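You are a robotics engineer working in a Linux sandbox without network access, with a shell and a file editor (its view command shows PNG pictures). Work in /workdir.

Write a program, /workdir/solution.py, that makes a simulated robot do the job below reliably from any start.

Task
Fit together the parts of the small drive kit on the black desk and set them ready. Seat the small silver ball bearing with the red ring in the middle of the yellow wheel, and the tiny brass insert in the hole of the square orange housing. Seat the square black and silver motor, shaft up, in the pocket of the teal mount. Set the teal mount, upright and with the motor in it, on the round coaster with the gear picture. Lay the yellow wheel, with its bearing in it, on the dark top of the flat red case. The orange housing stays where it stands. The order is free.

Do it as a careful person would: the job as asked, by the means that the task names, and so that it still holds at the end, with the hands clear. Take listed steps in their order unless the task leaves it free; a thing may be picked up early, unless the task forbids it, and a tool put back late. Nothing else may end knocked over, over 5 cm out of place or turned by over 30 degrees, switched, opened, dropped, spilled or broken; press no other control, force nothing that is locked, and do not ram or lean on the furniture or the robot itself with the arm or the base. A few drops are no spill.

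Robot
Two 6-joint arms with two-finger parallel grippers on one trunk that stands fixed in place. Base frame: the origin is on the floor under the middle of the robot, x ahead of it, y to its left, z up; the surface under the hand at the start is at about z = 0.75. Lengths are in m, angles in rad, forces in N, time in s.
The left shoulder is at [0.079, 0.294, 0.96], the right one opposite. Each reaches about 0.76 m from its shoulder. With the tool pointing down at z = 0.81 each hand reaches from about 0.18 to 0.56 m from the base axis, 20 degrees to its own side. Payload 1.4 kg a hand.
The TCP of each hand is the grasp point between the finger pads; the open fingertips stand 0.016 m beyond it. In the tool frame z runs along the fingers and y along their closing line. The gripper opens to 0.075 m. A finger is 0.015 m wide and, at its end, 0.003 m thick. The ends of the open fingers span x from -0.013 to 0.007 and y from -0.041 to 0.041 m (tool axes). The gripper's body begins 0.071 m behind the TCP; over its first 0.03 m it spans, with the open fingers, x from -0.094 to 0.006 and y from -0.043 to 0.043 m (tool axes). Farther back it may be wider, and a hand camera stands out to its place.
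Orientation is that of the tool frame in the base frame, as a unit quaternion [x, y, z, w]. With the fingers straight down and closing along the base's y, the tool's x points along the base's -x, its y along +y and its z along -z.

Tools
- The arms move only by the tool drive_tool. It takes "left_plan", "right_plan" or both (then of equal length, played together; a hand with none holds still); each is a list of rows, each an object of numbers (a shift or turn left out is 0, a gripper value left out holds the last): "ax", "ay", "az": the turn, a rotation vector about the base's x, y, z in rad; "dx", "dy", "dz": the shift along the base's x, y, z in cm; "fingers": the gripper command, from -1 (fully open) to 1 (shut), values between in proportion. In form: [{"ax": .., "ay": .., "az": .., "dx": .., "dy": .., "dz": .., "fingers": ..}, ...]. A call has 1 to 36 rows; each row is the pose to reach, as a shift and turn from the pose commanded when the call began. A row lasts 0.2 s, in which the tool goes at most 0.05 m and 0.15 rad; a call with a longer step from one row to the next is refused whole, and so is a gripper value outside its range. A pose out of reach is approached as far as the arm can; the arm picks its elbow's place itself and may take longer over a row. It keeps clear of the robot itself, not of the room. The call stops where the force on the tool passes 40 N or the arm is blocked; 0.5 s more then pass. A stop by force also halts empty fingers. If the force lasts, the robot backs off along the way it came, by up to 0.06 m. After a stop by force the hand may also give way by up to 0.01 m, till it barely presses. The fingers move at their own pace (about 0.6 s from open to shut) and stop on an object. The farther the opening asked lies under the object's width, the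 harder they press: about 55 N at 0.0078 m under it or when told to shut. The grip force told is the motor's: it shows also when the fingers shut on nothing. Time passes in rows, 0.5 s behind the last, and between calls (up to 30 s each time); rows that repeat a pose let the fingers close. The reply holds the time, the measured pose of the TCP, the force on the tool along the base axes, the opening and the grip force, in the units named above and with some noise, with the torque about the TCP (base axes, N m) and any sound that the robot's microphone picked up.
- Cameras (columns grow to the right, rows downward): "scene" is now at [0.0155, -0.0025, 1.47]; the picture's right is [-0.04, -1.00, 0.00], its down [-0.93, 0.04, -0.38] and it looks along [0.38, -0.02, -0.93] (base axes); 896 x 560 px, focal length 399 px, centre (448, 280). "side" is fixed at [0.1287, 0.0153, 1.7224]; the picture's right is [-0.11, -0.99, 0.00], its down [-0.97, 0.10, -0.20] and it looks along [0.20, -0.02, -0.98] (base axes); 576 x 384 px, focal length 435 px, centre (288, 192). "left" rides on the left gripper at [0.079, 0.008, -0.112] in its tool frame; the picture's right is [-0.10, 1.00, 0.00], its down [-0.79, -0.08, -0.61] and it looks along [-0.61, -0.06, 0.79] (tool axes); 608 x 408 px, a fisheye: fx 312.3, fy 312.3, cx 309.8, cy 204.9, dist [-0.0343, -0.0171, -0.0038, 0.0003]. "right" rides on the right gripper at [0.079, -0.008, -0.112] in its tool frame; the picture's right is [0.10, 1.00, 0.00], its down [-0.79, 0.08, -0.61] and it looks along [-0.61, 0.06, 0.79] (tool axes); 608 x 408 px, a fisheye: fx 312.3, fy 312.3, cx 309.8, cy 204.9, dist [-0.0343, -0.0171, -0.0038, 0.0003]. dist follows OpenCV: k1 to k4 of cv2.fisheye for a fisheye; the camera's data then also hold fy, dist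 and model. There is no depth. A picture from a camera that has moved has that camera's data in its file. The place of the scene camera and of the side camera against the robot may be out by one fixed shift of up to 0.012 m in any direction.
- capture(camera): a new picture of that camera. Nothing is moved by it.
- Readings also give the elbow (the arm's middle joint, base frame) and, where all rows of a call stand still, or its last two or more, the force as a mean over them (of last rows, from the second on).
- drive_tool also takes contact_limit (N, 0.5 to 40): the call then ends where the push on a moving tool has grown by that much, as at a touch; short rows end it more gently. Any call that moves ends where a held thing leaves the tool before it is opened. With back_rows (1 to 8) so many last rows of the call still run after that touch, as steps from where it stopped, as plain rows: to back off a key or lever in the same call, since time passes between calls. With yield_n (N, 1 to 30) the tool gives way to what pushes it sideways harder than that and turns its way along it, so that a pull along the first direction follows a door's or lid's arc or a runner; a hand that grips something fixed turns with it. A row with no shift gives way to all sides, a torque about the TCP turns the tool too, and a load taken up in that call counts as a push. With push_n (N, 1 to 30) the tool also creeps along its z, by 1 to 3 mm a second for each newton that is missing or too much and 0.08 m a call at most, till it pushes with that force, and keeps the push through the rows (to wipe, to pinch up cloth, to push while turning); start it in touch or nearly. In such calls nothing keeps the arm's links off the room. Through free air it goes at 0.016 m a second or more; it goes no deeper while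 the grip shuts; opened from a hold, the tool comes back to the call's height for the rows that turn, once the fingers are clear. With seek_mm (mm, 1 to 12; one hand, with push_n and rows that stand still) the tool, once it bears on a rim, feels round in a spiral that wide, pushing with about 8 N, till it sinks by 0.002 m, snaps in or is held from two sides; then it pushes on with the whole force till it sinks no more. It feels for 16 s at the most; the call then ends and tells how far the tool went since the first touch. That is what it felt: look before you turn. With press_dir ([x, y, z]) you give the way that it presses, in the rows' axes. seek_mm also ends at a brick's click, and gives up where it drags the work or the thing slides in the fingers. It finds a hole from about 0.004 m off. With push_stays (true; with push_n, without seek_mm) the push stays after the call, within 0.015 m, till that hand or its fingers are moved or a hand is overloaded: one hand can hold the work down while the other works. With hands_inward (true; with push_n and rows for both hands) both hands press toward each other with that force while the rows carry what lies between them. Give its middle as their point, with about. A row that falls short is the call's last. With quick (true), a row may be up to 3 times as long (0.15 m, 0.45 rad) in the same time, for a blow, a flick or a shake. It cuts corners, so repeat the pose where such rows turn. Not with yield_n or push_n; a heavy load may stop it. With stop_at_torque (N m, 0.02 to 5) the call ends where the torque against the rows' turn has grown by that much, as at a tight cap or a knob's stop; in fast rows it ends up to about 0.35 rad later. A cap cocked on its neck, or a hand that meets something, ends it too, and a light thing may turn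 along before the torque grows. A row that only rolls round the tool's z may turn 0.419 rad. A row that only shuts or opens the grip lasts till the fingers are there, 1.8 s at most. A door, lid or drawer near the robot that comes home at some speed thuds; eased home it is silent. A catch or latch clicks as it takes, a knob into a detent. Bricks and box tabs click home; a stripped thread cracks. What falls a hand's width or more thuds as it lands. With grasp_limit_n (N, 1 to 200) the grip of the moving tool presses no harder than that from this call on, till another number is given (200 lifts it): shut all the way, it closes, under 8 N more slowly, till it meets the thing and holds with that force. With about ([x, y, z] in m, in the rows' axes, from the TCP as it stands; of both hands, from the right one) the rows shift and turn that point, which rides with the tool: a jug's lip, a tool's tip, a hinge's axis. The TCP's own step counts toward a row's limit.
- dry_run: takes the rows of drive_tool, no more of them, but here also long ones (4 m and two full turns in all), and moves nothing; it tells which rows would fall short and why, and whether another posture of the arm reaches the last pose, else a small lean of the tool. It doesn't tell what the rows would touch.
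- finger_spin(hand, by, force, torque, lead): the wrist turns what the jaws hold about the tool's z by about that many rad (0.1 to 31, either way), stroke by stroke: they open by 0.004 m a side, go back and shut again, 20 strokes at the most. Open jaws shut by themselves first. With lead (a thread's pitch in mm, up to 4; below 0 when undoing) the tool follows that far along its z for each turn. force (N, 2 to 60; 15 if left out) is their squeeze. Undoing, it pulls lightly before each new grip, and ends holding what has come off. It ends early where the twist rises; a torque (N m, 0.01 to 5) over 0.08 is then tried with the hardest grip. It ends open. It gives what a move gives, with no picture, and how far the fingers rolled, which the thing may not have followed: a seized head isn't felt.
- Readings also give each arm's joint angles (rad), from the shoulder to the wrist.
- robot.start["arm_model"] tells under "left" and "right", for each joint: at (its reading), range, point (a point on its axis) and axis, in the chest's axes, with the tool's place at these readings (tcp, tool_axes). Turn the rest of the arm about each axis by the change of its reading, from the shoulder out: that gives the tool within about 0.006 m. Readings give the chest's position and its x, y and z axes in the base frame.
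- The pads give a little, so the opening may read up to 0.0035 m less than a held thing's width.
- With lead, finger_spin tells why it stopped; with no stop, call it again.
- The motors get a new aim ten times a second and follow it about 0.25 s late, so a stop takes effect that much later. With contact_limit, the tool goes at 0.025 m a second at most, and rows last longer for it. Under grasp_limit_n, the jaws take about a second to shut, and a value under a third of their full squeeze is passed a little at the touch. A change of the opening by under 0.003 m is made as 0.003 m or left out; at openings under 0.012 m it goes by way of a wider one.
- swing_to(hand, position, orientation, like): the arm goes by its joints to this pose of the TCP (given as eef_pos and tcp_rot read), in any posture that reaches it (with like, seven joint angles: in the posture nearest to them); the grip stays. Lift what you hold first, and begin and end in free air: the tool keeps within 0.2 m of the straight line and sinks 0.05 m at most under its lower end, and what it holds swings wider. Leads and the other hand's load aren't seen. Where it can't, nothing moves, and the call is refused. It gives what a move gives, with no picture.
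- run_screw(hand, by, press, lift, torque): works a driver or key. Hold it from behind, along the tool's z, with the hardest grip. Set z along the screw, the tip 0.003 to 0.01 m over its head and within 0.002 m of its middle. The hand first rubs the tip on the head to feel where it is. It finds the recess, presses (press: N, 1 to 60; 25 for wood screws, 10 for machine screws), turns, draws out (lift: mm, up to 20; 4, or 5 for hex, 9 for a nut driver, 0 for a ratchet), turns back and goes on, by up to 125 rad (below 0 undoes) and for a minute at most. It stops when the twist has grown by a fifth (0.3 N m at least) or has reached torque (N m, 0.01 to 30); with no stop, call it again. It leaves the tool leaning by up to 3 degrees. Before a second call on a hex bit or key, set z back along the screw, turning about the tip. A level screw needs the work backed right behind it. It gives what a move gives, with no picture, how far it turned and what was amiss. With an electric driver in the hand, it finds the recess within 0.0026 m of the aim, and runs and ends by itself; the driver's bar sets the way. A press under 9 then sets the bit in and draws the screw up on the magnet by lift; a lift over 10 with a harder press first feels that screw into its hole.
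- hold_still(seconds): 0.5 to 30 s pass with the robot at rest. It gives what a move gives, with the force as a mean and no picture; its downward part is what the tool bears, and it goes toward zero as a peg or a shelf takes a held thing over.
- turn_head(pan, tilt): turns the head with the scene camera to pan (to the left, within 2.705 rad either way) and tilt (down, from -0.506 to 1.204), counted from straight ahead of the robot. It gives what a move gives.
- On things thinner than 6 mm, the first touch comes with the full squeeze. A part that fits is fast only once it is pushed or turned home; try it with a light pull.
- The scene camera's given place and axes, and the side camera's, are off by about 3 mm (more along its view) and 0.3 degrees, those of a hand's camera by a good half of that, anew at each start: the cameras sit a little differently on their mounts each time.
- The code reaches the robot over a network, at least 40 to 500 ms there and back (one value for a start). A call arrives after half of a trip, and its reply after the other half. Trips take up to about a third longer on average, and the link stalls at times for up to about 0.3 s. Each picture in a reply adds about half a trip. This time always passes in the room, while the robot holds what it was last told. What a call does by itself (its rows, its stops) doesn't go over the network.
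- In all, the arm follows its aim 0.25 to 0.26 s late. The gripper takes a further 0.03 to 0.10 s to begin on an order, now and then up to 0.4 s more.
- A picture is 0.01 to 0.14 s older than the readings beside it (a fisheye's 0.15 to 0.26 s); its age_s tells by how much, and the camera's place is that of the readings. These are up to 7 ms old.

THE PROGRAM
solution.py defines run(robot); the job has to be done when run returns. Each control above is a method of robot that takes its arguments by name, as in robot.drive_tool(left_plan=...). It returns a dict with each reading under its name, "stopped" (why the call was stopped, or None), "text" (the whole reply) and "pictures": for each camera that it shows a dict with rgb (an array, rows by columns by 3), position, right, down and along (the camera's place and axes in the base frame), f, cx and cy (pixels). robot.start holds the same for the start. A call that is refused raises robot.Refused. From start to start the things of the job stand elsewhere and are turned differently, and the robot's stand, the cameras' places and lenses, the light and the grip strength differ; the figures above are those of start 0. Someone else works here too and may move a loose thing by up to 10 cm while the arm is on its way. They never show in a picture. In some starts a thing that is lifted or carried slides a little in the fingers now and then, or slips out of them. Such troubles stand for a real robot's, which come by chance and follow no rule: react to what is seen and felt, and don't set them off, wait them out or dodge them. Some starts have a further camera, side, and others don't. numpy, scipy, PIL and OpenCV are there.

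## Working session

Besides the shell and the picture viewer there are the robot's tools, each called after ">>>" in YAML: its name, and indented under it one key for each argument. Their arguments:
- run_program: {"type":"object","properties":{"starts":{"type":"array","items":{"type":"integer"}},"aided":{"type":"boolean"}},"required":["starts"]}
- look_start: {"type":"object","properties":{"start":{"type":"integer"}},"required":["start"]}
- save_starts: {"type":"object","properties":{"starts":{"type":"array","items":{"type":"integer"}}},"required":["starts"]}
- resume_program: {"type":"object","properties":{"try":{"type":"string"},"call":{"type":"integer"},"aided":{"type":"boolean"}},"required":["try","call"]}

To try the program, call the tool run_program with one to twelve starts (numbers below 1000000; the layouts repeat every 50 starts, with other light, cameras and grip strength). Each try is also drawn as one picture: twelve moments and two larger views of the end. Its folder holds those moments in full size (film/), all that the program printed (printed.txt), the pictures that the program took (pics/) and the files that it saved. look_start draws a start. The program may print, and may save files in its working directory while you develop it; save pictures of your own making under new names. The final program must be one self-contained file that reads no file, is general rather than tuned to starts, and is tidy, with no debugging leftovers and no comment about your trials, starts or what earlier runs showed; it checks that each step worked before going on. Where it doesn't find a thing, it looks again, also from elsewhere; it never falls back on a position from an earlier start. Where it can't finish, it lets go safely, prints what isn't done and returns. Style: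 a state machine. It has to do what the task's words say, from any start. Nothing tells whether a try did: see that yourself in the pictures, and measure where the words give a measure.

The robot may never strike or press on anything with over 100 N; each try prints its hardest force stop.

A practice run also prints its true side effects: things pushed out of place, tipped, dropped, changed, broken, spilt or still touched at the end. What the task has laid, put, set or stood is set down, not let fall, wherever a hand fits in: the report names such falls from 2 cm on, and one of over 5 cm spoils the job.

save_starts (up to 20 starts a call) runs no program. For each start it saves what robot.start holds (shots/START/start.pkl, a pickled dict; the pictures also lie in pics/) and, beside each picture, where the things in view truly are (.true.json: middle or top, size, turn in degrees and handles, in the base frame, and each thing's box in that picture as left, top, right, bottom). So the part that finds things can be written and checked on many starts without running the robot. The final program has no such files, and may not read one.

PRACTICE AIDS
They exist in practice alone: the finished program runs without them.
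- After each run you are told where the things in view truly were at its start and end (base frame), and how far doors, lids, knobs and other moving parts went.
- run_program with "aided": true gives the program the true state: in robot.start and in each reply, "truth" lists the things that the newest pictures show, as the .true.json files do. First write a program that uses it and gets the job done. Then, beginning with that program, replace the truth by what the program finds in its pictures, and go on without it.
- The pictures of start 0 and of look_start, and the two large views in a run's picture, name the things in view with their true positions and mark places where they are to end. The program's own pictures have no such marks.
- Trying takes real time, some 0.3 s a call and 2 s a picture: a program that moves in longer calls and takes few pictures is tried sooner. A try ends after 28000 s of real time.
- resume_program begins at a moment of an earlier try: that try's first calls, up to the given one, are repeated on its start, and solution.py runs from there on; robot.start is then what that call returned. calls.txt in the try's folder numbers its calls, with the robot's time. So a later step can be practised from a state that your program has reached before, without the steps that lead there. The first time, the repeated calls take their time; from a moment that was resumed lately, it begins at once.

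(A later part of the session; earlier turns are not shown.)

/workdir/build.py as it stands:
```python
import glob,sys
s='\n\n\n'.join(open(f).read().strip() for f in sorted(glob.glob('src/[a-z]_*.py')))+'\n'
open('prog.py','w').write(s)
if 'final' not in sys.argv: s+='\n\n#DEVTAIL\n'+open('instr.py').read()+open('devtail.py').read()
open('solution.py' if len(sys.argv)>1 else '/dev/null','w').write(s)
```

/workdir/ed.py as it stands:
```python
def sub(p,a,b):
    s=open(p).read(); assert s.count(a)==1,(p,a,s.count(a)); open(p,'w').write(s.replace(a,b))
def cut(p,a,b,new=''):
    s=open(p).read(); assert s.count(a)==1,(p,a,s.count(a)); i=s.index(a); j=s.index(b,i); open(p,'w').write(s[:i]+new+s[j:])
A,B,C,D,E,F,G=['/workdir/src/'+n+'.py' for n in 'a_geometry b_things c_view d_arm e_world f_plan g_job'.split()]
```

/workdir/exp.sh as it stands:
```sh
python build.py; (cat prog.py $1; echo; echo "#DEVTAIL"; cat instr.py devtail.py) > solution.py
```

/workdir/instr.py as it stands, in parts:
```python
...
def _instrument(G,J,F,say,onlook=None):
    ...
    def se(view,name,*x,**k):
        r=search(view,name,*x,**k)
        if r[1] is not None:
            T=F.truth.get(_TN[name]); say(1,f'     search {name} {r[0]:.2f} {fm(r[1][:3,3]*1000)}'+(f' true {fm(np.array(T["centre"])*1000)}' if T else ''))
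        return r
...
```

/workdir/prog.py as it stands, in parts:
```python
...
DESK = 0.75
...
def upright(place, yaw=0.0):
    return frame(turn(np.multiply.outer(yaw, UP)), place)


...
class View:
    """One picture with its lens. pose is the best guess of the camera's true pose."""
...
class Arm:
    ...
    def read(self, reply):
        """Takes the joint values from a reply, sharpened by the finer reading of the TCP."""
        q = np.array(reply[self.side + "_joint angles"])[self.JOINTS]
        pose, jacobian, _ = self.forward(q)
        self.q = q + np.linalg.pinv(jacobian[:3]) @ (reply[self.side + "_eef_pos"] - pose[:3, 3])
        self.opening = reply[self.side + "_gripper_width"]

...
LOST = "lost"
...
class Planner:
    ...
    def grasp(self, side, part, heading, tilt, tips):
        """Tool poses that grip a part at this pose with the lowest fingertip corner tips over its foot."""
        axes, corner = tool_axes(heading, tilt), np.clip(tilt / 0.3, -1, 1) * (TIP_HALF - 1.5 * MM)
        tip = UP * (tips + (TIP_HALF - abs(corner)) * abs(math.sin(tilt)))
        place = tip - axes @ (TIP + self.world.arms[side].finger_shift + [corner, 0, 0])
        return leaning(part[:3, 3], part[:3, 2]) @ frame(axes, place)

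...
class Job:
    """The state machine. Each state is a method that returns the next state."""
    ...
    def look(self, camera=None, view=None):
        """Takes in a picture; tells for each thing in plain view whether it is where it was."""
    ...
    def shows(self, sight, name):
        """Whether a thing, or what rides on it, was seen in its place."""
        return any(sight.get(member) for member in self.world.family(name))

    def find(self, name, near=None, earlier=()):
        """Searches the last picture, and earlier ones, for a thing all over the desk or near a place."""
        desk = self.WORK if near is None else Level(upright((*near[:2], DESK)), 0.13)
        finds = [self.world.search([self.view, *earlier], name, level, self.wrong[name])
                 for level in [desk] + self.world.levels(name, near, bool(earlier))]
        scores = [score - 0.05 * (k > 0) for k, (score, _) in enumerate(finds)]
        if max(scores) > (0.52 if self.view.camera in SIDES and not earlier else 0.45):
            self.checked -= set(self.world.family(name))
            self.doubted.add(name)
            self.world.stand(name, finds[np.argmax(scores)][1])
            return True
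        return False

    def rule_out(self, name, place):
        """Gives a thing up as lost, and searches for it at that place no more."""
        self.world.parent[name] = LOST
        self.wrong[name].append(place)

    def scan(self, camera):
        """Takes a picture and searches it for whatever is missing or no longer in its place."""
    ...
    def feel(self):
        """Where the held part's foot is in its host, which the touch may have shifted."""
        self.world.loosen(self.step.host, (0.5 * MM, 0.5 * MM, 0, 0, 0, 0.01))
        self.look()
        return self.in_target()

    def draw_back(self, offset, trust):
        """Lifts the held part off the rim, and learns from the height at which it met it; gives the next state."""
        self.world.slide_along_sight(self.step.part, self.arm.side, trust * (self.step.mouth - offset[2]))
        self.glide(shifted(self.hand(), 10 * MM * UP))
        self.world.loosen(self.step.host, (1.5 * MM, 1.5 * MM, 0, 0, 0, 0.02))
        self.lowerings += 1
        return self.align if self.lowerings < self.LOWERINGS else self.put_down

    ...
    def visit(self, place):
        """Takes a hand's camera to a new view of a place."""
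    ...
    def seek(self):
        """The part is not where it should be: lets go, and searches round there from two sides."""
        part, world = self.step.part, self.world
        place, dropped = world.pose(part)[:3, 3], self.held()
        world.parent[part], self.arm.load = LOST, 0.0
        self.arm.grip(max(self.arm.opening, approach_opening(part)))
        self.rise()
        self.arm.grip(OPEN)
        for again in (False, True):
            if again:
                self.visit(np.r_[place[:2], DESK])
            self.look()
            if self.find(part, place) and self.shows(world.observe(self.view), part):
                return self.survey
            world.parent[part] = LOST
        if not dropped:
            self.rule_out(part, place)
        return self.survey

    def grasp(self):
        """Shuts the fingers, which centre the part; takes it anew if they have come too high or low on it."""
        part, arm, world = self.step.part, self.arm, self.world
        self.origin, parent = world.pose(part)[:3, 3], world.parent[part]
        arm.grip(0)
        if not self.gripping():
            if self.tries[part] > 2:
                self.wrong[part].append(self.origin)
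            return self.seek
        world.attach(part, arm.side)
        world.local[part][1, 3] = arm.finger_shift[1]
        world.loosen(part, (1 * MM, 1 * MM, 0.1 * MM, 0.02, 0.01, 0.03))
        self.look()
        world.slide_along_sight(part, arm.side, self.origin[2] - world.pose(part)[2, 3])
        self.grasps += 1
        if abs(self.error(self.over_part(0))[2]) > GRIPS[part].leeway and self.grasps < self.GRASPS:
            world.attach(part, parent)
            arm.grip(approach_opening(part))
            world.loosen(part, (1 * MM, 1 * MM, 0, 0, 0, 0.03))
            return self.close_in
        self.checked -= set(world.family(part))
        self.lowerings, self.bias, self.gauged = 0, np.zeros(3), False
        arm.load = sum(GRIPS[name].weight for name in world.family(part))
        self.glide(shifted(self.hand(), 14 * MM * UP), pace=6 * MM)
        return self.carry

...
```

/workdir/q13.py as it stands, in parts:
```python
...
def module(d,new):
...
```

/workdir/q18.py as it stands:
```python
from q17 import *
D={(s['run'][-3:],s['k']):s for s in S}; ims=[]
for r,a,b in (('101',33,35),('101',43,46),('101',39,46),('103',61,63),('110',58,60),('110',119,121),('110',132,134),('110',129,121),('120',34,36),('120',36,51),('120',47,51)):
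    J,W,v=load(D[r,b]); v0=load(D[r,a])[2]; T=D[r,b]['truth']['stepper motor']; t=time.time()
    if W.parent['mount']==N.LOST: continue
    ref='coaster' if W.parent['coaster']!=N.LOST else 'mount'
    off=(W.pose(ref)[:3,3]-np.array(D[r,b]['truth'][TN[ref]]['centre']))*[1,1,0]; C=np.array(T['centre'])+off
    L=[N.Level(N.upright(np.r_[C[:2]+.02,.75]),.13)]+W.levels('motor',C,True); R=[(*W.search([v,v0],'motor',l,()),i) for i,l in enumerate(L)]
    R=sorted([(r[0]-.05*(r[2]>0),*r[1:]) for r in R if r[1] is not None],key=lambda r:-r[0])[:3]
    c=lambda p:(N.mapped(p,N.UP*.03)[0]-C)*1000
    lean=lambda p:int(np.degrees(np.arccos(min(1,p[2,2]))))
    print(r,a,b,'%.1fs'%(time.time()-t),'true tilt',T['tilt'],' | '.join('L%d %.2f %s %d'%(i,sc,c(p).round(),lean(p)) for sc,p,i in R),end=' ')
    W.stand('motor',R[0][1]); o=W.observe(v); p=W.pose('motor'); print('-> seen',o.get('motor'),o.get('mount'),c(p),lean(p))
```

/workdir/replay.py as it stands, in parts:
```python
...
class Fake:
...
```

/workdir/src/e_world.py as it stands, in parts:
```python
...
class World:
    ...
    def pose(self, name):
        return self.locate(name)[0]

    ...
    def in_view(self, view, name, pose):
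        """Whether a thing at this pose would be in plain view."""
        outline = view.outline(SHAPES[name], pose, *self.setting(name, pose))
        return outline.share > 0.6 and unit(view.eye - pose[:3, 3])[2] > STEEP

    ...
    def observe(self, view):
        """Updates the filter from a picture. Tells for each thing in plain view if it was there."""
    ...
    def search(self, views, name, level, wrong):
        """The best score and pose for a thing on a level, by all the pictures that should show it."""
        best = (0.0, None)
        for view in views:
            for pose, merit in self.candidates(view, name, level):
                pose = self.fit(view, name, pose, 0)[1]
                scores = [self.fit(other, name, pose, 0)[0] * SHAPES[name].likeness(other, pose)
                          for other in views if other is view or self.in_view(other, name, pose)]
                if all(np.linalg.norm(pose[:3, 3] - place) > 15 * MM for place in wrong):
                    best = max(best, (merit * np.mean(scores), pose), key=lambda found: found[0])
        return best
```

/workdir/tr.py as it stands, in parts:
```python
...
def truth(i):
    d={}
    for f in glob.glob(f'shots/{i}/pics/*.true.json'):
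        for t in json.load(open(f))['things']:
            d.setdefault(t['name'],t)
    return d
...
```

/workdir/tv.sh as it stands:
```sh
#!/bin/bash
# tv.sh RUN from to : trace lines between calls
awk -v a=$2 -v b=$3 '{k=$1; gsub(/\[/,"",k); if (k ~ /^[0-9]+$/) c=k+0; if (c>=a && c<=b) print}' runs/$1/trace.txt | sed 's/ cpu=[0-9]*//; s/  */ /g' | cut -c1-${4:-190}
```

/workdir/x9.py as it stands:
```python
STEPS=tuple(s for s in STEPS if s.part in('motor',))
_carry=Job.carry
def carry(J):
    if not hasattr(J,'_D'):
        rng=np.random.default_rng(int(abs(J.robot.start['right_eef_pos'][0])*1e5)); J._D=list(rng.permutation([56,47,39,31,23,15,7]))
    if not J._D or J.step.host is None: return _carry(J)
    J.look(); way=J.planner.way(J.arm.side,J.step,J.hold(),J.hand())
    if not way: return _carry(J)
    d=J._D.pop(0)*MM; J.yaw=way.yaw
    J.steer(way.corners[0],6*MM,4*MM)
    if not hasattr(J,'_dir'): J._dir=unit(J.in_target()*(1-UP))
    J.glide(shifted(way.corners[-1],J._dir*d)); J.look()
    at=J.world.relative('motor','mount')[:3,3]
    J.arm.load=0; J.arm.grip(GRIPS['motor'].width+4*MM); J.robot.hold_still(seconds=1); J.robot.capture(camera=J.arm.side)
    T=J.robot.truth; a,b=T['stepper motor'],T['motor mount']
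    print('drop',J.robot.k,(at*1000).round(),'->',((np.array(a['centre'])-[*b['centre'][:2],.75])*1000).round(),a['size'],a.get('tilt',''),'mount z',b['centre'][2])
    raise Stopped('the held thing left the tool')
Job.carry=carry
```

```bash
cd /workdir && export OMP_NUM_THREADS=1 OPENBLAS_NUM_THREADS=1; cat > /tmp/e3.py <<'X'
from ed import *
sub(E,'self.in_view(other, name, pose)]','self.in_view(other, name, upright(pose[:3, 3]))]')
sub(G,'score - 0.05 * (k > 0) for k','score - 0.05 * (k > 0 and not earlier) for k')
cut(G,'''        for again in (False, True):
            if again:
                self.visit(np.r_[place[:2], DESK])''','''    def grasp(self):''','''        self.look()
        if dropped or not self.confirm(part, place):
            first = self.view
            self.visit(np.r_[place[:2], DESK])
            self.look()
            if not self.confirm(part, place, [first]) and not dropped:
                self.rule_out(part, place)
        return self.survey

''')
sub(G,'''    def rule_out(self, name, place):''','''    def confirm(self, name, near, earlier=()):
        """Searches for a lost thing near a place, and keeps the find only if its edges bear it out."""
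        if not (self.find(name, near, earlier) and self.shows(self.world.observe(self.view), name)):
            self.world.parent[name] = LOST
        return self.world.parent[name] != LOST

    def rule_out(self, name, place):''')
s=open('instr.py').read().replace("if r[1] is not None:\n","if r[1] is not None and (r[0]>.3 or x[0].reach>.1):\n"); open('instr.py','w').write(s)
X
PYTHONPATH=. python /tmp/e3.py && python build.py && timeout 400 python q18.py | cut -c1-170; cat exp.sh; grep -n "search\|\.find(" t*.py | head
```

```text
101 33 35 3.0s true tilt 0 L1 0.45 [ 2. -1.  0.] 0 | L0 0.15 [ 17.  -5. -25.] 0 | L11 0.15 [ -1.   6. -13.] 31 -> seen True True [ 1.6 -0.9  0. ] 0
101 43 46 3.0s true tilt 0 L14 0.46 [-10.  15. -17.] 59 | L1 0.34 [ 0. -2.  0.] 0 | L0 0.15 [ 10.  -6. -25.] 0 -> seen True None [-11.5  11.8 -15.1] 58
101 39 46 3.0s true tilt 0 L1 0.48 [ 1. -1.  0.] 0 | L14 0.43 [ -9.  15. -17.] 59 | L0 0.16 [ 10.  -6. -25.] 0 -> seen True True [ 1.2 -0.4  0. ] 0
103 61 63 3.1s true tilt 0 L1 0.56 [0. 0. 0.] 0 | L11 0.31 [ -4.   1. -13.] 30 | L8 0.30 [  1.   7. -14.] 39 -> seen True True [-0.1 -0.4  0. ] 0
110 58 60 3.0s true tilt 0 L1 0.46 [0. 1. 0.] 0 | L0 0.17 [  7.   7. -25.] 0 | L18 0.15 [-14.  -1. -17.] 59 -> seen True True [-0.6  0.6  0. ] 0
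110 119 121 3.0s true tilt 31 L3 0.49 [ 1.  4. -0.] 31 | L2 0.37 [ 1.  4. -7.] 0 | L4 0.28 [ 2.  3. -1.] 39 -> seen True None [ 1.1  3.9 -0.9] 33
110 132 134 2.3s true tilt 31 L3 0.72 [ 0.  5. -0.] 31 | L4 0.50 [ 1.  4. -1.] 40 | L5 0.43 [ 4.  1. -2.] 50 -> seen True True [ 2.3  4.8 -1. ] 33
110 129 121 2.3s true tilt 31 L3 0.56 [ 1.  4. -0.] 31 | L4 0.49 [ 2.  3. -1.] 39 | L2 0.34 [ 2.  5. -7.] 0 -> seen True None [ 1.1  3.9 -0.9] 33
120 34 36 2.7s true tilt 50 L5 0.29 [-1.  1.  0.] 50 | L3 0.26 [-4.  4.  2.] 30 | L4 0.25 [-2.  2.  1.] 39 -> seen True None [ 0.  -0.2 -0.5] 50
120 36 51 2.8s true tilt 50 L5 0.44 [-1. -1.  0.] 50 | L3 0.38 [-2. -1.  2.] 31 | L4 0.36 [-2.  0.  1.] 39 -> seen True None [ 0.  -1.9  0.8] 49
120 47 51 2.2s true tilt 50 L4 0.55 [-2.  0.  1.] 39 | L5 0.53 [ 1. -2.  0.] 50 | L3 0.53 [-2. -1.  2.] 31 -> seen False True [-1.8  0.3  1.5] 39
python build.py; (cat prog.py $1; echo; echo "#DEVTAIL"; cat instr.py devtail.py) > solution.py
t10.py:14:            sc,p=W.search(v,n,l)
t16.py:1:from prog import *; from tr import *; from t_search import TN,R; import time,sys
t2.py:1:from t_search import *; from z import *
t4.py:1:from t_search import *
t5.py:1:from t_search import *
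t6.py:1:from prog import *; from tr import *; from t_search import TN,R; import time,sys
t9.py:1:from prog import *; from tr import *; from t_search import TN,R; import time,sys
t_search.py:7:        p=W.search(v,n,(0.45,0.0),0.36); t=T.get(TN[n])
```

```bash
cd /workdir && cat t9.py | head -30; head -12 t6.py
```

```text
from prog import *; from tr import *; from t_search import TN,R; import time,sys
np.set_printoptions(precision=2,suppress=True,linewidth=200)
for i,part in ((4,'insert'),(7,'mount'),(8,'mount'),(9,'insert'),(15,'bearing'),(19,'bearing'),(20,'wheel'),(27,'insert'),(28,'bearing')):
    r=R(); r.start=start(i); J=Job(r); T=truth(i); W=J.world
    for n in SHAPES:
        if TN[n] in T: W.put(n,upright([*T[TN[n]]['centre'][:2],.75],np.radians(T[TN[n]]['yaw'])),[0]*6)
    J.planner.back=max(W.pose(n)[0,3] for n in W.local)+.045
    for s in STEPS:
        if s.part not in W.local: continue
        if s.part==part:
            p=J.planner.plan(s)
            J.step,J.plan,J.arm=s,p,J.arms[p.side]
            J.arm.q=W.joints(p.side,J.over_part(0))[0]; W.attach(s.part,p.side); J.arm.opening=GRIPS[s.part].width
            J.arm.q=W.joints(p.side,shifted(J.hand(),14*MM*UP))[0]
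            c,J.yaw=J.planner.placing(p.side,s,J.hold()); g=J.over_host(s.mouth+14*MM)
            print(i,part,J.hand()[:3,3],round(np.degrees(yaw_of(J.hand()))),J.arm.q,'->',g[:3,3],round(np.degrees(yaw_of(g))),W.joints(p.side,g)[0],'back',J.planner.back)
            oc=J.planner.clearance; oj=W.joints; out=[]
            def j(*a):
                q,m=oj(*a)
                if m.ndim: out.append(f'{m.max()*1000:.0f}')
                return q,m
            def c(*a):
                g=oc(*a); out[-1]+=f'/{g.min()*1000:.0f}@{g.argmin()}'; return g
            W.joints=j; J.planner.clearance=c; J.planner.route(p.side,s.part,g); print('    ',' '.join(out[::5]),'|',' '.join(out[:5])); break
        W.put(s.part,upright([0,0,s.seat]),[0]*6,s.host)
from prog import *; from tr import *; from t_search import TN,R; import time,sys
for i in range(int(sys.argv[1]),int(sys.argv[2])):
    r=R(); r.start=start(i); J=Job(r); T=truth(i); W=J.world
    if 'mouse mat' not in T or any(TN[n] not in T for n in SHAPES if n!='insert'): print(i,'missing'); continue
    for n in SHAPES:
        if TN[n] in T: W.put(n,upright([*T[TN[n]]['centre'][:2],.75],np.radians(T[TN[n]]['yaw'])),[0]*6)
    J.planner.lamp=np.array([*T['mouse mat']['centre'][:2],LAMP_HEIGHT])+[.253,-.555,0]
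    J.planner.back=J.planner.lamp[0]-.045; out=[]; t0=time.time()
    for s in STEPS:
        if s.part not in W.local: out.append(' '*22); continue
        p=J.planner.plan(s); x=''
        if p:
```

```bash
cd /workdir && export OMP_NUM_THREADS=1 OPENBLAS_NUM_THREADS=1; cat > q19.py <<'X'
"""first scene scan of recorded runs with prog.py"""
import sys,glob; from replay import *
N=module('',True); bad=0; n=0; low={}
for d in sorted(sum((glob.glob(g) for g in sys.argv[1:]),[])):
    F=Fake(d); J=N.Job(F); k=next(k for k,(m,kw,o) in enumerate(F.log) if m=='capture' and kw['camera']=='scene')
    for m,kw,o in F.log[1:k]:
        for a in J.arms.values():
            if a.side+'_joint angles' in o: a.read(o)
    J.parked=set(N.SIDES); p=F.un(F.log[k][2])['pictures']['scene']; J.capture=lambda c:N.View(c,p)
    S={}; se=J.world.search
    def s(v,name,*a):
        r=se(v,name,*a); S.setdefault(name,[]).append(r[0]); return r
    J.world.search=s; t=time.time(); J.scan('scene'); out=[]; n+=1
    for name in N.SHAPES:
        T=F.truth.get(TN[name])
        low.setdefault(name,[]).append((S[name][0],max(S[name][1:]+[0])))
        if J.world.parent[name]==N.LOST: out.append(name+' lost'+('' if T else '(hidden)')); continue
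        P=J.world.pose(name)
        if T is None or np.hypot(*(P[:2,3]-T['centre'][:2]))>.025 or abs(P[2,3]-.75)>.001 or P[2,2]<.999: out.append(f'{name} WRONG {P[:3,3]*1000} {T and T["centre"]}')
    if out: print(d,out)
print(n,'runs, last %.1fs'%(time.time()-t))
for name,v in low.items(): v=np.array(v); print(name,'desk lowest',np.sort(v[:,0])[:4].round(2).tolist(),'other highest',np.sort(v[:,1])[-3:].round(2).tolist())
X
timeout 550 python q19.py 'runs/01[6-8]_*' 'runs/027_*' > /tmp/a.txt 2>&1 & timeout 550 python q19.py 'runs/019_*' 'runs/02[36]_*'; wait; cat /tmp/a.txt
```

```text
runs/019_start28 ['insert WRONG [515.2  32.1 750. ] None']
runs/019_start30 ['insert WRONG [315.4  62.1 750. ] [0.384, 0.018, 0.754]']
runs/019_start33 ['insert WRONG [547.6  43.4 750. ] None']
runs/019_start36 ['insert WRONG [527.9 109.3 750. ] None']
runs/019_start37 ['insert WRONG [569.   63.2 750. ] None']
runs/019_start38 ['insert WRONG [528.3 -33.  750. ] None']
runs/023_start33 ['insert WRONG [547.6  43.4 750. ] None']
runs/023_start83 ['insert WRONG [553.7  43.  750. ] None']
runs/023_start86 ['insert WRONG [525.5 116.8 750. ] None']
runs/023_start87 ['insert WRONG [581.8  61.  750. ] None']
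runs/026_start57 ['insert WRONG [520.2  80.7 750. ] None']
runs/026_start84 ['insert WRONG [434.8  -8.  750. ] None']
runs/026_start89 ['insert WRONG [511.2 174.  750. ] None']
30 runs, last 2.3s
coaster desk lowest [0.69, 0.72, 0.73, 0.73] other highest [0.0, 0.0, 0.0]
mount desk lowest [0.68, 0.69, 0.74, 0.75] other highest [0.03, 0.03, 0.03]
wheel desk lowest [0.73, 0.74, 0.74, 0.75] other highest [0.0, 0.0, 0.0]
housing desk lowest [0.79, 0.8, 0.8, 0.82] other highest [0.0, 0.0, 0.0]
case desk lowest [0.8, 0.8, 0.8, 0.81] other highest [0.0, 0.0, 0.0]
motor desk lowest [0.65, 0.79, 0.81, 0.83] other highest [0.15, 0.27, 0.55]
bearing desk lowest [0.58, 0.64, 0.65, 0.66] other highest [0.0, 0.0, 0.0]
insert desk lowest [0.7, 0.72, 0.74, 0.76] other highest [0.0, 0.0, 0.0]
runs/016_start11 ['insert WRONG [561.  110.3 750. ] None']
runs/017_start18 ['insert WRONG [630.   52.1 750. ] None']
runs/018_start18 ['insert WRONG [630.   52.1 750. ] None']
runs/018_start26 ['insert WRONG [533.6  99.2 750. ] None']
runs/027_start84 ['insert WRONG [434.4  -7.7 750. ] None']
30 runs, last 2.3s
coaster desk lowest [0.65, 0.68, 0.73, 0.85] other highest [0.0, 0.0, 0.0]
mount desk lowest [0.7, 0.71, 0.74, 0.74] other highest [0.03, 0.03, 0.05]
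wheel desk lowest [0.73, 0.73, 0.75, 0.76] other highest [0.0, 0.0, 0.0]
housing desk lowest [0.74, 0.8, 0.8, 0.81] other highest [0.0, 0.0, 0.0]
case desk lowest [0.78, 0.79, 0.79, 0.79] other highest [0.0, 0.0, 0.0]
motor desk lowest [0.57, 0.64, 0.66, 0.69] other highest [0.11, 0.16, 0.16]
bearing desk lowest [0.59, 0.59, 0.63, 0.64] other highest [0.0, 0.0, 0.0]
insert desk lowest [0.7, 0.71, 0.75, 0.75] other highest [0.0, 0.0, 0.0]
```

```bash
cd /workdir && grep -m3 "search insert" runs/019_start30/trace.txt; grep -n -m2 -A4 "approach insert" runs/019_start30/trace.txt | cut -c1-170 | head -8; sed -i 's/\[56,47,39,31,23,15,7\]/[20,14,9,5,25,11,7]/' x9.py; sh exp.sh x9.py; cat summ.py | head -30
```

```text
     search insert 0.84 [315.4 62.1 750.0] true [384.0 18.0 754.0]
     search insert 0.89 [391.5 15.2 750.0] true [384.0 18.0 754.0]
     search insert 0.02 [328.4 19.0 770.0] true [384.0 18.0 754.0]
18:[4 t=9 cpu=3] approach insert right tilt 0 head 60 cost 0.71 -> housing
19-      5 follow n19 err [1.9 3.0 0.6] went [60.3 480.2 -120.8] F[-0.1 -0.4 1.1] w 75.0
20-   6 right coa whe hou cas bea | tip-p [1.0 -4.7 89.6] fs [-2.6 -0.5 1.3]
21-[6 t=18 cpu=3] seek insert
22-      7 grip [75.0] went [-0.1 -0.0 -0.2] F[-0.4 -1.3 0.6] w 75.0
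--
33:[11 t=27 cpu=4] approach insert left tilt 0 head -30 cost 0.15 -> housing
34-      12 follow n16 err [2.3 -0.8 -0.3] went [141.2 -403.1 -120.3] F[-4.3 4.5 -0.6] w 75.0
"""summ.py RUNPREFIX: one line of states per try"""
import sys,glob,re,pickle,numpy as np
from instr import _TN
for d in sorted(glob.glob('runs/'+sys.argv[1]+'_start*'),key=lambda d:int(d.split('start')[1])):
    T=open(d+'/trace.txt').read(); out=[]
    for m in re.finditer(r'^\[(\d+) t=(\d+) cpu=\d+\] (\w+) ?(\w*)(.*)$',T,re.M):
        k,t,s,p,x=m.groups()
        if s=='approach': x=x.split(); out.append(f'\n   {k}:{p}>{x[-1]} {x[0][0]}{x[2]}/{x[4]} c{x[6]}')
        elif s=='lower': out.append('L')
        elif s=='grasp': out.append('g')
        elif s not in ('close_in','choose','survey','align','grasp','release','check','begin','carry','report'): out.append(f'{s.upper()}@{k}')
    print(d,f't={t} calls={k}',open(d+'/printed.txt').read().strip()[-300:].replace('The kit is fitted together and set ready.','OK'),' '.join(out).replace('L L','LL').replace('L L','LL').replace('g g','gg').replace('g g','gg'))
```

>>> run_program:
  starts: [101,110,120,107]
  aided: true

```text
start 101: the program ran to its end; ended at 124 s after 78 calls; force stops 0; side effects: none; picture: runs/029_start101/film.png
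truly, at the start (base frame, m): ball bearing middle [0.381, 0.158, 0.753], turned -143.0 degrees; idler wheel middle [0.341, 0.227, 0.758], turned -157.0 degrees; threaded insert middle [0.473, 0.23, 0.754], turned 56.0 degrees; sensor housing middle [0.439, 0.089, 0.762], turned -99.0 degrees; stepper motor middle [0.514, -0.122, 0.78], turned 21.0 degrees; motor mount middle [0.327, -0.011, 0.762], turned -33.0 degrees; coaster middle [0.504, -0.025, 0.754], turned 100.0 degrees; memory card case middle [0.572, 0.115, 0.76], turned 3.0 degrees; mouse mat middle [0.482, 0.47, 0.751], turned -48.0 degrees; computer mouse middle [0.52, 0.51, 0.771], turned -40.0 degrees; marker pen middle [0.728, 0.127, 0.845], turned 0.0 degrees; marker pen middle [0.728, 0.093, 0.835], turned 0.0 degrees; marker pen middle [0.762, 0.127, 0.85], turned 0.0 degrees; pen cup middle [0.745, 0.11, 0.802], turned 0.0 degrees; upright monitor power button middle [0.77, 0.258, 0.809], slid to -0.0 (shut 0.0, open 0.002); marker pen middle [0.762, 0.093, 0.84], turned 0.0 degrees
truly, at the end (base frame, m): ball bearing middle [0.381, 0.158, 0.753], turned -143.0 degrees; idler wheel middle [0.341, 0.227, 0.758], turned -157.0 degrees; threaded insert middle [0.473, 0.23, 0.754], turned 56.0 degrees; sensor housing middle [0.439, 0.089, 0.762], turned -99.0 degrees; stepper motor middle [0.344, -0.022, 0.785], turned 140.0 degrees; motor mount middle [0.344, -0.021, 0.762], turned -40.0 degrees; coaster middle [0.504, -0.025, 0.754], turned 100.0 degrees; memory card case middle [0.572, 0.115, 0.76], turned 3.0 degrees; mouse mat middle [0.482, 0.47, 0.751], turned -48.0 degrees; computer mouse middle [0.52, 0.51, 0.771], turned -40.0 degrees; small printer print head middle [0.56, -0.455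, 0.778], slid to 0.0 (shut -0.135, open 0.005); keyboard enter key middle [0.292, 0.758, 0.772], slid to -0.0 (shut 0.0, open 0.002); small printer arm middle [0.581, -0.46, 0.777], slid to -0.0003 (shut -0.112, open 0.08); keyboard escape key middle [0.318, 0.788, 0.772], slid to -0.0 (shut 0.0, open 0.002); round sign middle [0.5, -0.385, 0.626], turned -90.0 degrees; small printer start button middle [0.46, -0.498, 0.604], slid to -0.0 (shut 0.0, open 0.002)
truly, parts that move: upright monitor power button slides from 0 (shut) to 2 (open) mm: -0 at the start, -0 to -0 on the way, -0 at the end; wide monitor power button slides from 0 (shut) to 2 (open) mm: -0 at the start, -0 to -0 on the way, -0 at the end; small printer print head slides from -135 (shut) to 5 (open) mm: 0 at the start, 0 to 0 on the way, 0 at the end; small printer arm slides from -112 (shut) to 80 (open) mm: -0.3 at the start, -0.3 to -0.3 on the way, -0.3 at the end; small printer start button slides from 0 (shut) to 2 (open) mm: -0 at the start, -0 to -0 on the way, -0 at the end; small printer bed slides from -10 (shut) to 120 (open) mm: -0 at the start, -0 to -0 on the way, -0 at the end; keyboard enter key slides from 0 (shut) to 2 (open) mm: -0 at the start, -0 to -0 on the way, -0 at the end; keyboard escape key slides from 0 (shut) to 2 (open) mm: -0 at the start, -0 to -0 on the way, -0 at the end
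drop 30 [-19.  -3.  38.] -> [21. -6. 55.] [0.042, 0.042, 0.06] 0 mount z 0.762
drop 57 [-20.  -1.  40.] -> [ 0. -1. 35.] [0.042, 0.042, 0.06] 0 mount z 0.762
The kit is fitted together and set ready.

start 110: the program ran to its end; ended at 160 s after 93 calls; force stops 0; side effects: none; picture: runs/029_start110/film.png
truly, at the start (base frame, m): ball bearing middle [0.439, 0.159, 0.753], turned 109.0 degrees; idler wheel middle [0.333, 0.166, 0.758], turned 49.0 degrees; threaded insert middle [0.44, 0.01, 0.754], turned -68.0 degrees; sensor housing middle [0.447, 0.094, 0.762], turned -85.0 degrees; stepper motor middle [0.446, -0.138, 0.78], turned -125.0 degrees; motor mount middle [0.335, -0.047, 0.762], turned -59.0 degrees; coaster middle [0.517, -0.028, 0.754], turned -85.0 degrees; memory card case middle [0.579, 0.11, 0.76], turned -164.0 degrees; mouse mat middle [0.482, 0.42, 0.751], turned -48.0 degrees; computer mouse middle [0.52, 0.46, 0.771], turned -40.0 degrees; marker pen middle [0.728, 0.077, 0.845], turned 0.0 degrees; marker pen middle [0.728, 0.043, 0.835], turned 0.0 degrees
truly, at the end (base frame, m): ball bearing middle [0.439, 0.159, 0.753], turned 109.0 degrees; idler wheel middle [0.333, 0.166, 0.758], turned 49.0 degrees; threaded insert middle [0.44, 0.01, 0.754], turned -68.0 degrees; sensor housing middle [0.447, 0.094, 0.762], turned -85.0 degrees; stepper motor middle [0.39, -0.106, 0.772], turned 143.0 degrees; motor mount middle [0.333, -0.046, 0.762], turned -59.0 degrees; coaster middle [0.517, -0.028, 0.754], turned -85.0 degrees; memory card case middle [0.579, 0.11, 0.76], turned -164.0 degrees; mouse mat middle [0.482, 0.42, 0.751], turned -48.0 degrees; computer mouse middle [0.52, 0.46, 0.771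], turned -40.0 degrees; keyboard enter key middle [0.292, 0.708, 0.772], slid to -0.0 (shut 0.0, open 0.002); small printer print head middle [0.56, -0.505, 0.778], slid to 0.0 (shut -0.135, open 0.005); keyboard escape key middle [0.318, 0.738, 0.772], slid to -0.0 (shut 0.0, open 0.002); small printer arm middle [0.581, -0.51, 0.777], slid to -0.0003 (shut -0.112, open 0.08); keyboard middle [0.222, 0.76, 0.762], turned -41.0 degrees; round sign middle [0.5, -0.435, 0.626], turned -90.0 degrees
truly, parts that move: keyboard enter key slides from 0 (shut) to 2 (open) mm: -0 at the start, -0 to -0 on the way, -0 at the end; keyboard escape key slides from 0 (shut) to 2 (open) mm: -0 at the start, -0 to -0 on the way, -0 at the end; keyboard space key slides from 0 (shut) to 2 (open) mm: -0 at the start, -0 to -0 on the way, -0 at the end; wide monitor power button slides from 0 (shut) to 2 (open) mm: -0 at the start, -0 to -0 on the way, -0 at the end; small printer print head slides from -135 (shut) to 5 (open) mm: 0 at the start, 0 to 0 on the way, 0 at the end; small printer arm slides from -112 (shut) to 80 (open) mm: -0.3 at the start, -0.3 to -0.3 on the way, -0.3 at the end; moon lamp power button slides from 0 (shut) to 2 (open) mm: -0 at the start, -0 to -0 on the way, -0 at the end; small printer bed slides from -10 (shut) to 120 (open) mm: -0 at the start, -0 to -0 on the way, -0 at the end
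drop 39 [-22.  -7.  39.] -> [ 22. -27.  54.] [0.042, 0.042, 0.06] 15 mount z 0.762
Not done: the motor is not in the mount.

start 120: the program ran to its end; ended at 935 s after 508 calls; force stops 0; side effects: none; picture: runs/029_start120/film.png
truly, at the start (base frame, m): ball bearing middle [0.557, 0.108, 0.753], turned -84.0 degrees; idler wheel middle [0.442, 0.203, 0.758], turned -83.0 degrees; threaded insert middle [0.486, 0.045, 0.754], turned 165.0 degrees; sensor housing middle [0.367, 0.126, 0.762], turned -166.0 degrees; stepper motor middle [0.486, -0.068, 0.78], turned 50.0 degrees; motor mount middle [0.387, -0.046, 0.762], turned 126.0 degrees; coaster middle [0.6, 0.03, 0.754], turned 0.0 degrees; memory card case middle [0.57, 0.197, 0.76], turned 177.0 degrees; mouse mat middle [0.532, 0.47, 0.751], turned -48.0 degrees; computer mouse middle [0.57, 0.51, 0.771], turned -40.0 degrees
truly, at the end (base frame, m): ball bearing middle [0.557, 0.108, 0.753], turned -84.0 degrees; idler wheel middle [0.442, 0.203, 0.758], turned -83.0 degrees; sensor housing middle [0.367, 0.126, 0.762], turned -166.0 degrees; stepper motor middle [0.375, -0.048, 0.797], turned 35.0 degrees; motor mount middle [0.388, -0.046, 0.762], turned 125.0 degrees; coaster middle [0.6, 0.03, 0.754], turned 0.0 degrees; memory card case middle [0.57, 0.197, 0.76], turned 177.0 degrees; mouse mat middle [0.532, 0.47, 0.751], turned -48.0 degrees; computer mouse middle [0.57, 0.51, 0.771], turned -40.0 degrees; keyboard enter key middle [0.342, 0.758, 0.772], slid to -0.0 (shut 0.0, open 0.002); small printer print head middle [0.61, -0.455, 0.778], slid to 0.0 (shut -0.135, open 0.005); keyboard escape key middle [0.368, 0.788, 0.772], slid to -0.0 (shut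 0.0, open 0.002); small printer arm middle [0.631, -0.46, 0.777], slid to -0.0003 (shut -0.112, open 0.08)
truly, parts that move: keyboard enter key slides from 0 (shut) to 2 (open) mm: -0 at the start, -0 to -0 on the way, -0 at the end; keyboard escape key slides from 0 (shut) to 2 (open) mm: -0 at the start, -0 to -0 on the way, -0 at the end; small printer print head slides from -135 (shut) to 5 (open) mm: 0 at the start, 0 to 0 on the way, 0 at the end; small printer arm slides from -112 (shut) to 80 (open) mm: -0.3 at the start, -0.3 to -0.3 on the way, -0.3 at the end; moon lamp power button slides from 0 (shut) to 2 (open) mm: -0 at the start, -0 to -0 on the way, -0 at the end; small printer bed slides from -10 (shut) to 120 (open) mm: -0 at the start, -0 to -0 on the way, -0 at the end; small printer start button slides from 0 (shut) to 2 (open) mm: -0 at the start, -0 to -0 on the way, -0 at the end
drop 29 [-10.  -7.  37.] -> [-13.  -2.  47.] [0.042, 0.042, 0.06] 52 mount z 0.762
Not done: the motor is not in the mount.

start 107: the program ran to its end; ended at 506 s after 242 calls; force stops 0; side effects: none; picture: runs/029_start107/film.png
truly, at the start (base frame, m): ball bearing middle [0.44, 0.181, 0.753], turned -153.0 degrees; idler wheel middle [0.266, 0.22, 0.758], turned 145.0 degrees; sensor housing middle [0.284, 0.13, 0.762], turned -113.0 degrees; stepper motor middle [0.406, -0.13, 0.78], turned 6.0 degrees; motor mount middle [0.294, -0.103, 0.762], turned -101.0 degrees; coaster middle [0.437, 0.023, 0.754], turned -92.0 degrees; memory card case middle [0.539, 0.162, 0.76], turned 166.0 degrees; mouse mat middle [0.432, 0.47, 0.751], turned -48.0 degrees; marker pen middle [0.678, 0.127, 0.845], turned 0.0 degrees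; moon lamp middle [0.685, -0.085, 0.893], turned -60.0 degrees; marker pen middle [0.678, 0.093, 0.835], turned 0.0 degrees
truly, at the end (base frame, m): ball bearing middle [0.44, 0.181, 0.753], turned -153.0 degrees; idler wheel middle [0.266, 0.22, 0.758], turned 145.0 degrees; threaded insert middle [0.515, 0.078, 0.754], turned 4.0 degrees; sensor housing middle [0.284, 0.13, 0.762], turned -113.0 degrees; stepper motor middle [0.296, -0.088, 0.797], turned 83.0 degrees; motor mount middle [0.302, -0.101, 0.762], turned -97.0 degrees; coaster middle [0.437, 0.023, 0.754], turned -92.0 degrees; memory card case middle [0.539, 0.162, 0.76], turned 166.0 degrees; mouse mat middle [0.432, 0.47, 0.751], turned -48.0 degrees; computer mouse middle [0.47, 0.51, 0.771], turned -40.0 degrees; small printer print head middle [0.51, -0.455, 0.778], slid to 0.0 (shut -0.135, open 0.005); small printer arm middle [0.531, -0.46, 0.777], slid to -0.0003 (shut -0.112, open 0.08); keyboard enter key middle [0.242, 0.758, 0.772], slid to -0.0 (shut 0.0, open 0.002); round sign middle [0.45, -0.385, 0.626], turned -90.0 degrees; wide monitor power button middle [0.597, 0.621, 0.924], slid to -0.0 (shut 0.0, open 0.002); small printer start button middle [0.41, -0.498, 0.604], slid to -0.0 (shut 0.0, open 0.002)
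truly, parts that move: keyboard enter key slides from 0 (shut) to 2 (open) mm: -0 at the start, -0 to -0 on the way, -0 at the end; wide monitor power button slides from 0 (shut) to 2 (open) mm: -0 at the start, -0 to -0 on the way, -0 at the end; keyboard escape key slides from 0 (shut) to 2 (open) mm: -0 at the start, -0 to -0 on the way, -0 at the end; small printer print head slides from -135 (shut) to 5 (open) mm: 0 at the start, 0 to 0 on the way, 0 at the end; small printer arm slides from -112 (shut) to 80 (open) mm: -0.3 at the start, -0.3 to -0.3 on the way, -0.3 at the end; small printer start button slides from 0 (shut) to 2 (open) mm: -0 at the start, -0 to -0 on the way, -0 at the end; small printer bed slides from -10 (shut) to 120 (open) mm: -0 at the start, -0 to -0 on the way, -0 at the end; moon lamp power button slides from 0 (shut) to 2 (open) mm: -0 at the start, -0 to -0 on the way, -0 at the end
drop 26 [ 2. -7. 39.] -> [-8.  1. 42.] [0.042, 0.042, 0.06] 33 mount z 0.762
Not done: the motor is not in the mount.
```

```bash
cd /workdir && python summ.py 029 | cut -c1-260 | head -40; for s in 120:29:62 107:26:75; do IFS=: read a b c <<< $s; ./tv.sh 029_start$a $b $c 150 | grep -v "follow\|grip \["; echo; done
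```

```text
runs/029_start101 t=124 calls=78 drop 30 [-19.  -3.  38.] -> [21. -6. 55.] [0.042, 0.042, 0.06] 0 mount z 0.762
drop 57 [-20.  -1.  40.] -> [ 0. -1. 35.] [0.042, 0.042, 0.06] 0 mount z 0.762
OK 
   4:motor>mount r0/291 c0.32 g RECOVER@30 SEEK@30 
   38:motor>mount r0/48 c0.20 g RECOVER@57 SEEK@57 
   65:motor>mount r0/53 c0.20 SEEK@67
runs/029_start107 t=505 calls=242 drop 26 [ 2. -7. 39.] -> [-8.  1. 42.] [0.042, 0.042, 0.06] 33 mount z 0.762
Not done: the motor is not in the mount. 
   4:motor>mount r0/5 c0.22 g RECOVER@26 SEEK@26 
   34:motor>mount r0/78 c0.24 SEEK@36 
   43:motor>mount r-20/346 c1.16 g RECOVER@58 SEEK@58 
   65:motor>mount r0/6 c0.24 SEEK@67 LOOK_AROUND@74 
   85:motor>mount r0/89 c0.26 SEEK@87 LOOK_AROUND@94 
   121:motor>mount r0/6 c0.24 SEEK@123 LOOK_AROUND@130 
   141:motor>mount r0/90 c0.26 SEEK@143 LOOK_AROUND@150 
   177:motor>mount r0/7 c0.24 SEEK@179 LOOK_AROUND@186 
   197:motor>mount r0/89 c0.26 SEEK@199 
   206:motor>mount r0/86 c1.04 SEEK@208 LOOK_AROUND@215
runs/029_start110 t=160 calls=93 drop 39 [-22.  -7.  39.] -> [ 22. -27.  54.] [0.042, 0.042, 0.06] 15 mount z 0.762
Not done: the motor is not in the mount. 
   4:motor>mount r0/54 c0.21 SEEK@6 
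   11:motor>mount r0/326 c0.23 g RECOVER@39 SEEK@39 LOOK_AROUND@47 
   51:motor>mount l0/265 c0.21 SEEK@53 
   60:motor>mount l0/291 c0.32 SEEK@62 LOOK_AROUND@67
runs/029_start120 t=935 calls=508 drop 29 [-10.  -7.  37.] -> [-13.  -2.  47.] [0.042, 0.042, 0.06] 52 mount z 0.762
Not done: the motor is not in the mount. 
   4:motor>mount r8/50 c0.36 g RECOVER@29 SEEK@29 LOOK_AROUND@37 
   48:motor>mount r0/23 c0.20 SEEK@50 LOOK_AROUND@57 INSPECT@68 LOOK_AROUND@72 LOOK_AROUND@99 
   103:motor>mount r0/88 c0.22 SEEK@105 LOOK_AROUND@112 
   123:motor>mount r0/19 c0.21 SEEK@125 LOOK_AROUND@132 INSPECT@143 LOOK_AROUND@147 LOOK_AROUND@174 
   185:motor>mount r0/20 c0.21 SEEK@187 LOOK_AROUND@194 INSPECT@205 LOOK_AROUND@209 LOOK_AROUND@236 
   247:motor>mount r0/20 c0.21 SEEK@249 LOOK_AROUND@256 INSPECT@267 LOOK_AROUND@271 LOOK_AROUND@298 
   309:motor>mount r0/23 c0.20 SEEK@311 LOOK_AROUND@318 
   322:motor>mount r0/89 c0.22 SEEK@324 LOOK_AROUND@331 INSPECT@342 LOOK_AROUND@346 LOOK_AROUND@373 
   384:motor>mount r0/20 c0.21 SEEK@386 LOOK_AROUND@393 INSPECT@404 LOOK_AROUND@408 LOOK_AROUND@435 INSPECT@446 LOOK_AROUND@450 
   461:motor>mount r0/23 c0.20 SEEK@463 LOOK_AROUND@470 LOOK_AROUND@497
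[29 t=39] recover motor
[29 t=39] seek motor
 33 right coa !MOU hou bea ins
 35 right coa !MOU whe hou cas ins
 search motor 0.19 [401.0 -186.6 750.0] true [375.0 -48.0 797.0]
[35 t=46] survey motor
 37 scene coa mou whe hou cas bea ins
 search motor 0.28 [460.7 -252.8 750.0] true [375.0 -48.0 797.0]
[37 t=54] look_around motor
 38 side coa mou whe hou cas bea ins
 search motor 0.12 [346.2 -203.7 750.0] true [375.0 -48.0 797.0]
 search motor 0.33 [376.6 -20.4 775.0] true [375.0 -48.0 797.0]
 40 scene coa mou whe hou cas bea ins
 search motor 0.13 [273.9 -64.5 750.0] true [375.0 -48.0 797.0]
 search motor 0.31 [370.0 -43.8 775.0] true [375.0 -48.0 797.0]
 42 scene coa mou whe hou cas bea ins
 search motor 0.27 [472.0 -259.2 750.0] true [375.0 -48.0 797.0]
 44 scene coa mou whe hou cas bea ins
 search motor 0.29 [465.4 -252.7 750.0] true [375.0 -48.0 797.0]
 46 left mou whe hou cas
 search motor 0.54 [388.0 -58.4 750.0] true [375.0 -48.0 797.0]
 search motor 0.65 [369.1 -26.6 775.0] true [375.0 -48.0 797.0]
 46 left mou whe hou cas !MOT | tip-p [-71.5 228.5 90.9] fs [2.5 0.5 -3.2]
[48 t=73] choose motor
[48 t=73] approach motor right tilt 0 head 23 cost 0.20 -> mount
 50 right coa mou hou !MOT bea ins | tip-p [0.2 -0.2 94.0] fs [-2.1 -0.5 1.3]
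[50 t=77] seek motor
 53 right coa mou hou bea ins
 search motor 0.11 [300.6 13.9 750.0] true [375.0 -48.0 797.0]
 55 right coa !MOU whe hou cas
 search motor 0.15 [225.0 129.4 750.0] true [375.0 -48.0 797.0]
[55 t=84] survey motor
 57 scene coa mou whe hou cas bea ins
 search motor 0.25 [458.8 -252.3 750.0] true [375.0 -48.0 797.0]
[57 t=92] look_around motor
 58 side coa mou whe hou cas bea ins
 search motor 0.22 [302.7 26.8 750.0] true [375.0 -48.0 797.0]
 60 scene coa mou whe hou cas bea ins
 search motor 0.12 [274.7 -66.1 750.0] true [375.0 -48.0 797.0]
 62 scene coa mou whe hou cas bea ins
 search motor 0.29 [470.4 -259.0 750.0] true [375.0 -48.0 797.0]

[26 t=43] recover motor
[26 t=43] seek motor
 30 right !MOU
 30 right !MOU
 32 right coa mou
 search motor 0.17 [305.6 -96.4 750.0] true [296.0 -101.0 792.0]
 search motor 0.39 [323.1 -105.4 765.8] true [296.0 -101.0 792.0]
 search motor 0.33 [325.9 -105.9 768.5] true [296.0 -101.0 792.0]
[32 t=51] survey motor
 34 scene coa !MOU whe hou cas bea ins
 search mount 0.56 [313.9 -102.7 750.0] true [304.0 -102.0 762.0]
 search motor 0.47 [210.0 -311.4 750.0] true [296.0 -101.0 792.0]
 search motor 0.79 [298.0 -99.5 775.0] true [296.0 -101.0 792.0]
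 34 scene coa mou whe hou cas mot bea ins
[34 t=60] choose motor
[34 t=60] approach motor right tilt 0 head 78 cost 0.24 -> mount
 36 right hou !MOT | tip-p [2.8 -3.4 90.2] fs [-0.7 -1.1 2.2]
[36 t=66] seek motor
 39 right !MOU hou
 search motor 0.14 [228.6 -73.5 750.0] true [296.0 -101.0 792.0]
 41 right coa mou whe
 search motor 0.22 [232.2 -170.9 750.0] true [296.0 -101.0 792.0]
 search motor 0.38 [303.3 -100.6 755.0] true [296.0 -101.0 792.0]
 search motor 0.58 [319.7 -104.2 765.8] true [296.0 -101.0 792.0]
 search motor 0.50 [325.3 -105.2 768.5] true [296.0 -101.0 792.0]
 search motor 0.37 [329.7 -106.0 771.1] true [296.0 -101.0 792.0]
 search motor 0.36 [337.9 -107.0 773.0] true [296.0 -101.0 792.0]
 41 right coa mou whe mot | tip-p [-1.2 83.4 73.6] fs [-0.7 -1.1 2.2]
[41 t=74] survey motor
 43 scene coa mou whe hou cas mot bea ins
[43 t=82] choose motor
[43 t=82] approach motor right tilt -20 head 346 cost 1.16 -> mount
 45 right coa mou cas mot bea ins | tip-p [-19.2 0.6 86.8] fs [-0.7 -1.1 2.2]
 48 right coa mou cas mot bea | tip-p [-16.8 1.9 64.5] fs [-0.7 -1.1 2.2]
 50 right coa mou cas mot bea | tip-p [-19.2 -0.6 38.0] fs [-0.7 -1.1 2.2]
[50 t=94] close_in motor
 52 right coa mou cas mot bea | tip-p [-18.0 -0.2 18.1] fs [-0.7 -1.1 2.2]
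[52 t=97] grasp motor
 54 right coa mou cas bea mot | p-h [11.2 -0.6 17.0] lean [-34.1 0.8] yaw -2.5 in [-9.2 0.7 38.0] w 41.8 TRUE [-7.0 -0.6 12.0]
[55 t=102] carry motor
 56 right coa mou cas bea mot | p-h [10.0 -1.4 29.4] lean [-33.8 0.6] yaw -1.9 in [-9.2 0.9 38.0] w 41.8 TRUE [-8.0 -0.8 24.0]
[58 t=106] recover motor
[58 t=106] seek motor
 61 right coa !MOU cas bea
 63 right coa !MOU cas bea ins
 search motor 0.21 [472.6 -200.6 750.0] true [296.0 -88.0 797.0]
[63 t=113] survey motor
 65 scene coa mou whe hou cas bea ins
 search motor 0.34 [210.1 321.0 750.0] true [296.0 -88.0 797.0]
 search motor 0.57 [301.2 -87.2 775.0] true [296.0 -88.0 797.0]
 65 scene coa mou whe hou cas mot bea ins
[65 t=120] choose motor
[65 t=120] approach motor right tilt 0 head 6 cost 0.24 -> mount
 67 right coa mou whe hou !MOT bea | tip-p [-0.0 0.2 88.6] fs [-0.7 -1.1 2.2]
[67 t=126] seek motor
 70 right coa mou whe hou bea
 search motor 0.17 [318.5 -219.2 750.0] true [296.0 -88.0 797.0]
 72 right coa mou whe hou
 search motor 0.17 [318.5 -219.2 750.0] true [296.0 -88.0 797.0]
[72 t=134] survey motor
 74 scene coa mou whe hou cas bea ins
 search motor 0.34 [210.1 321.0 750.0] true [296.0 -88.0 797.0]
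[74 t=141] look_around motor
 75 side coa mou whe hou cas bea ins
 search motor 0.28 [238.5 -151.8 750.0] true [296.0 -88.0 797.0]
```

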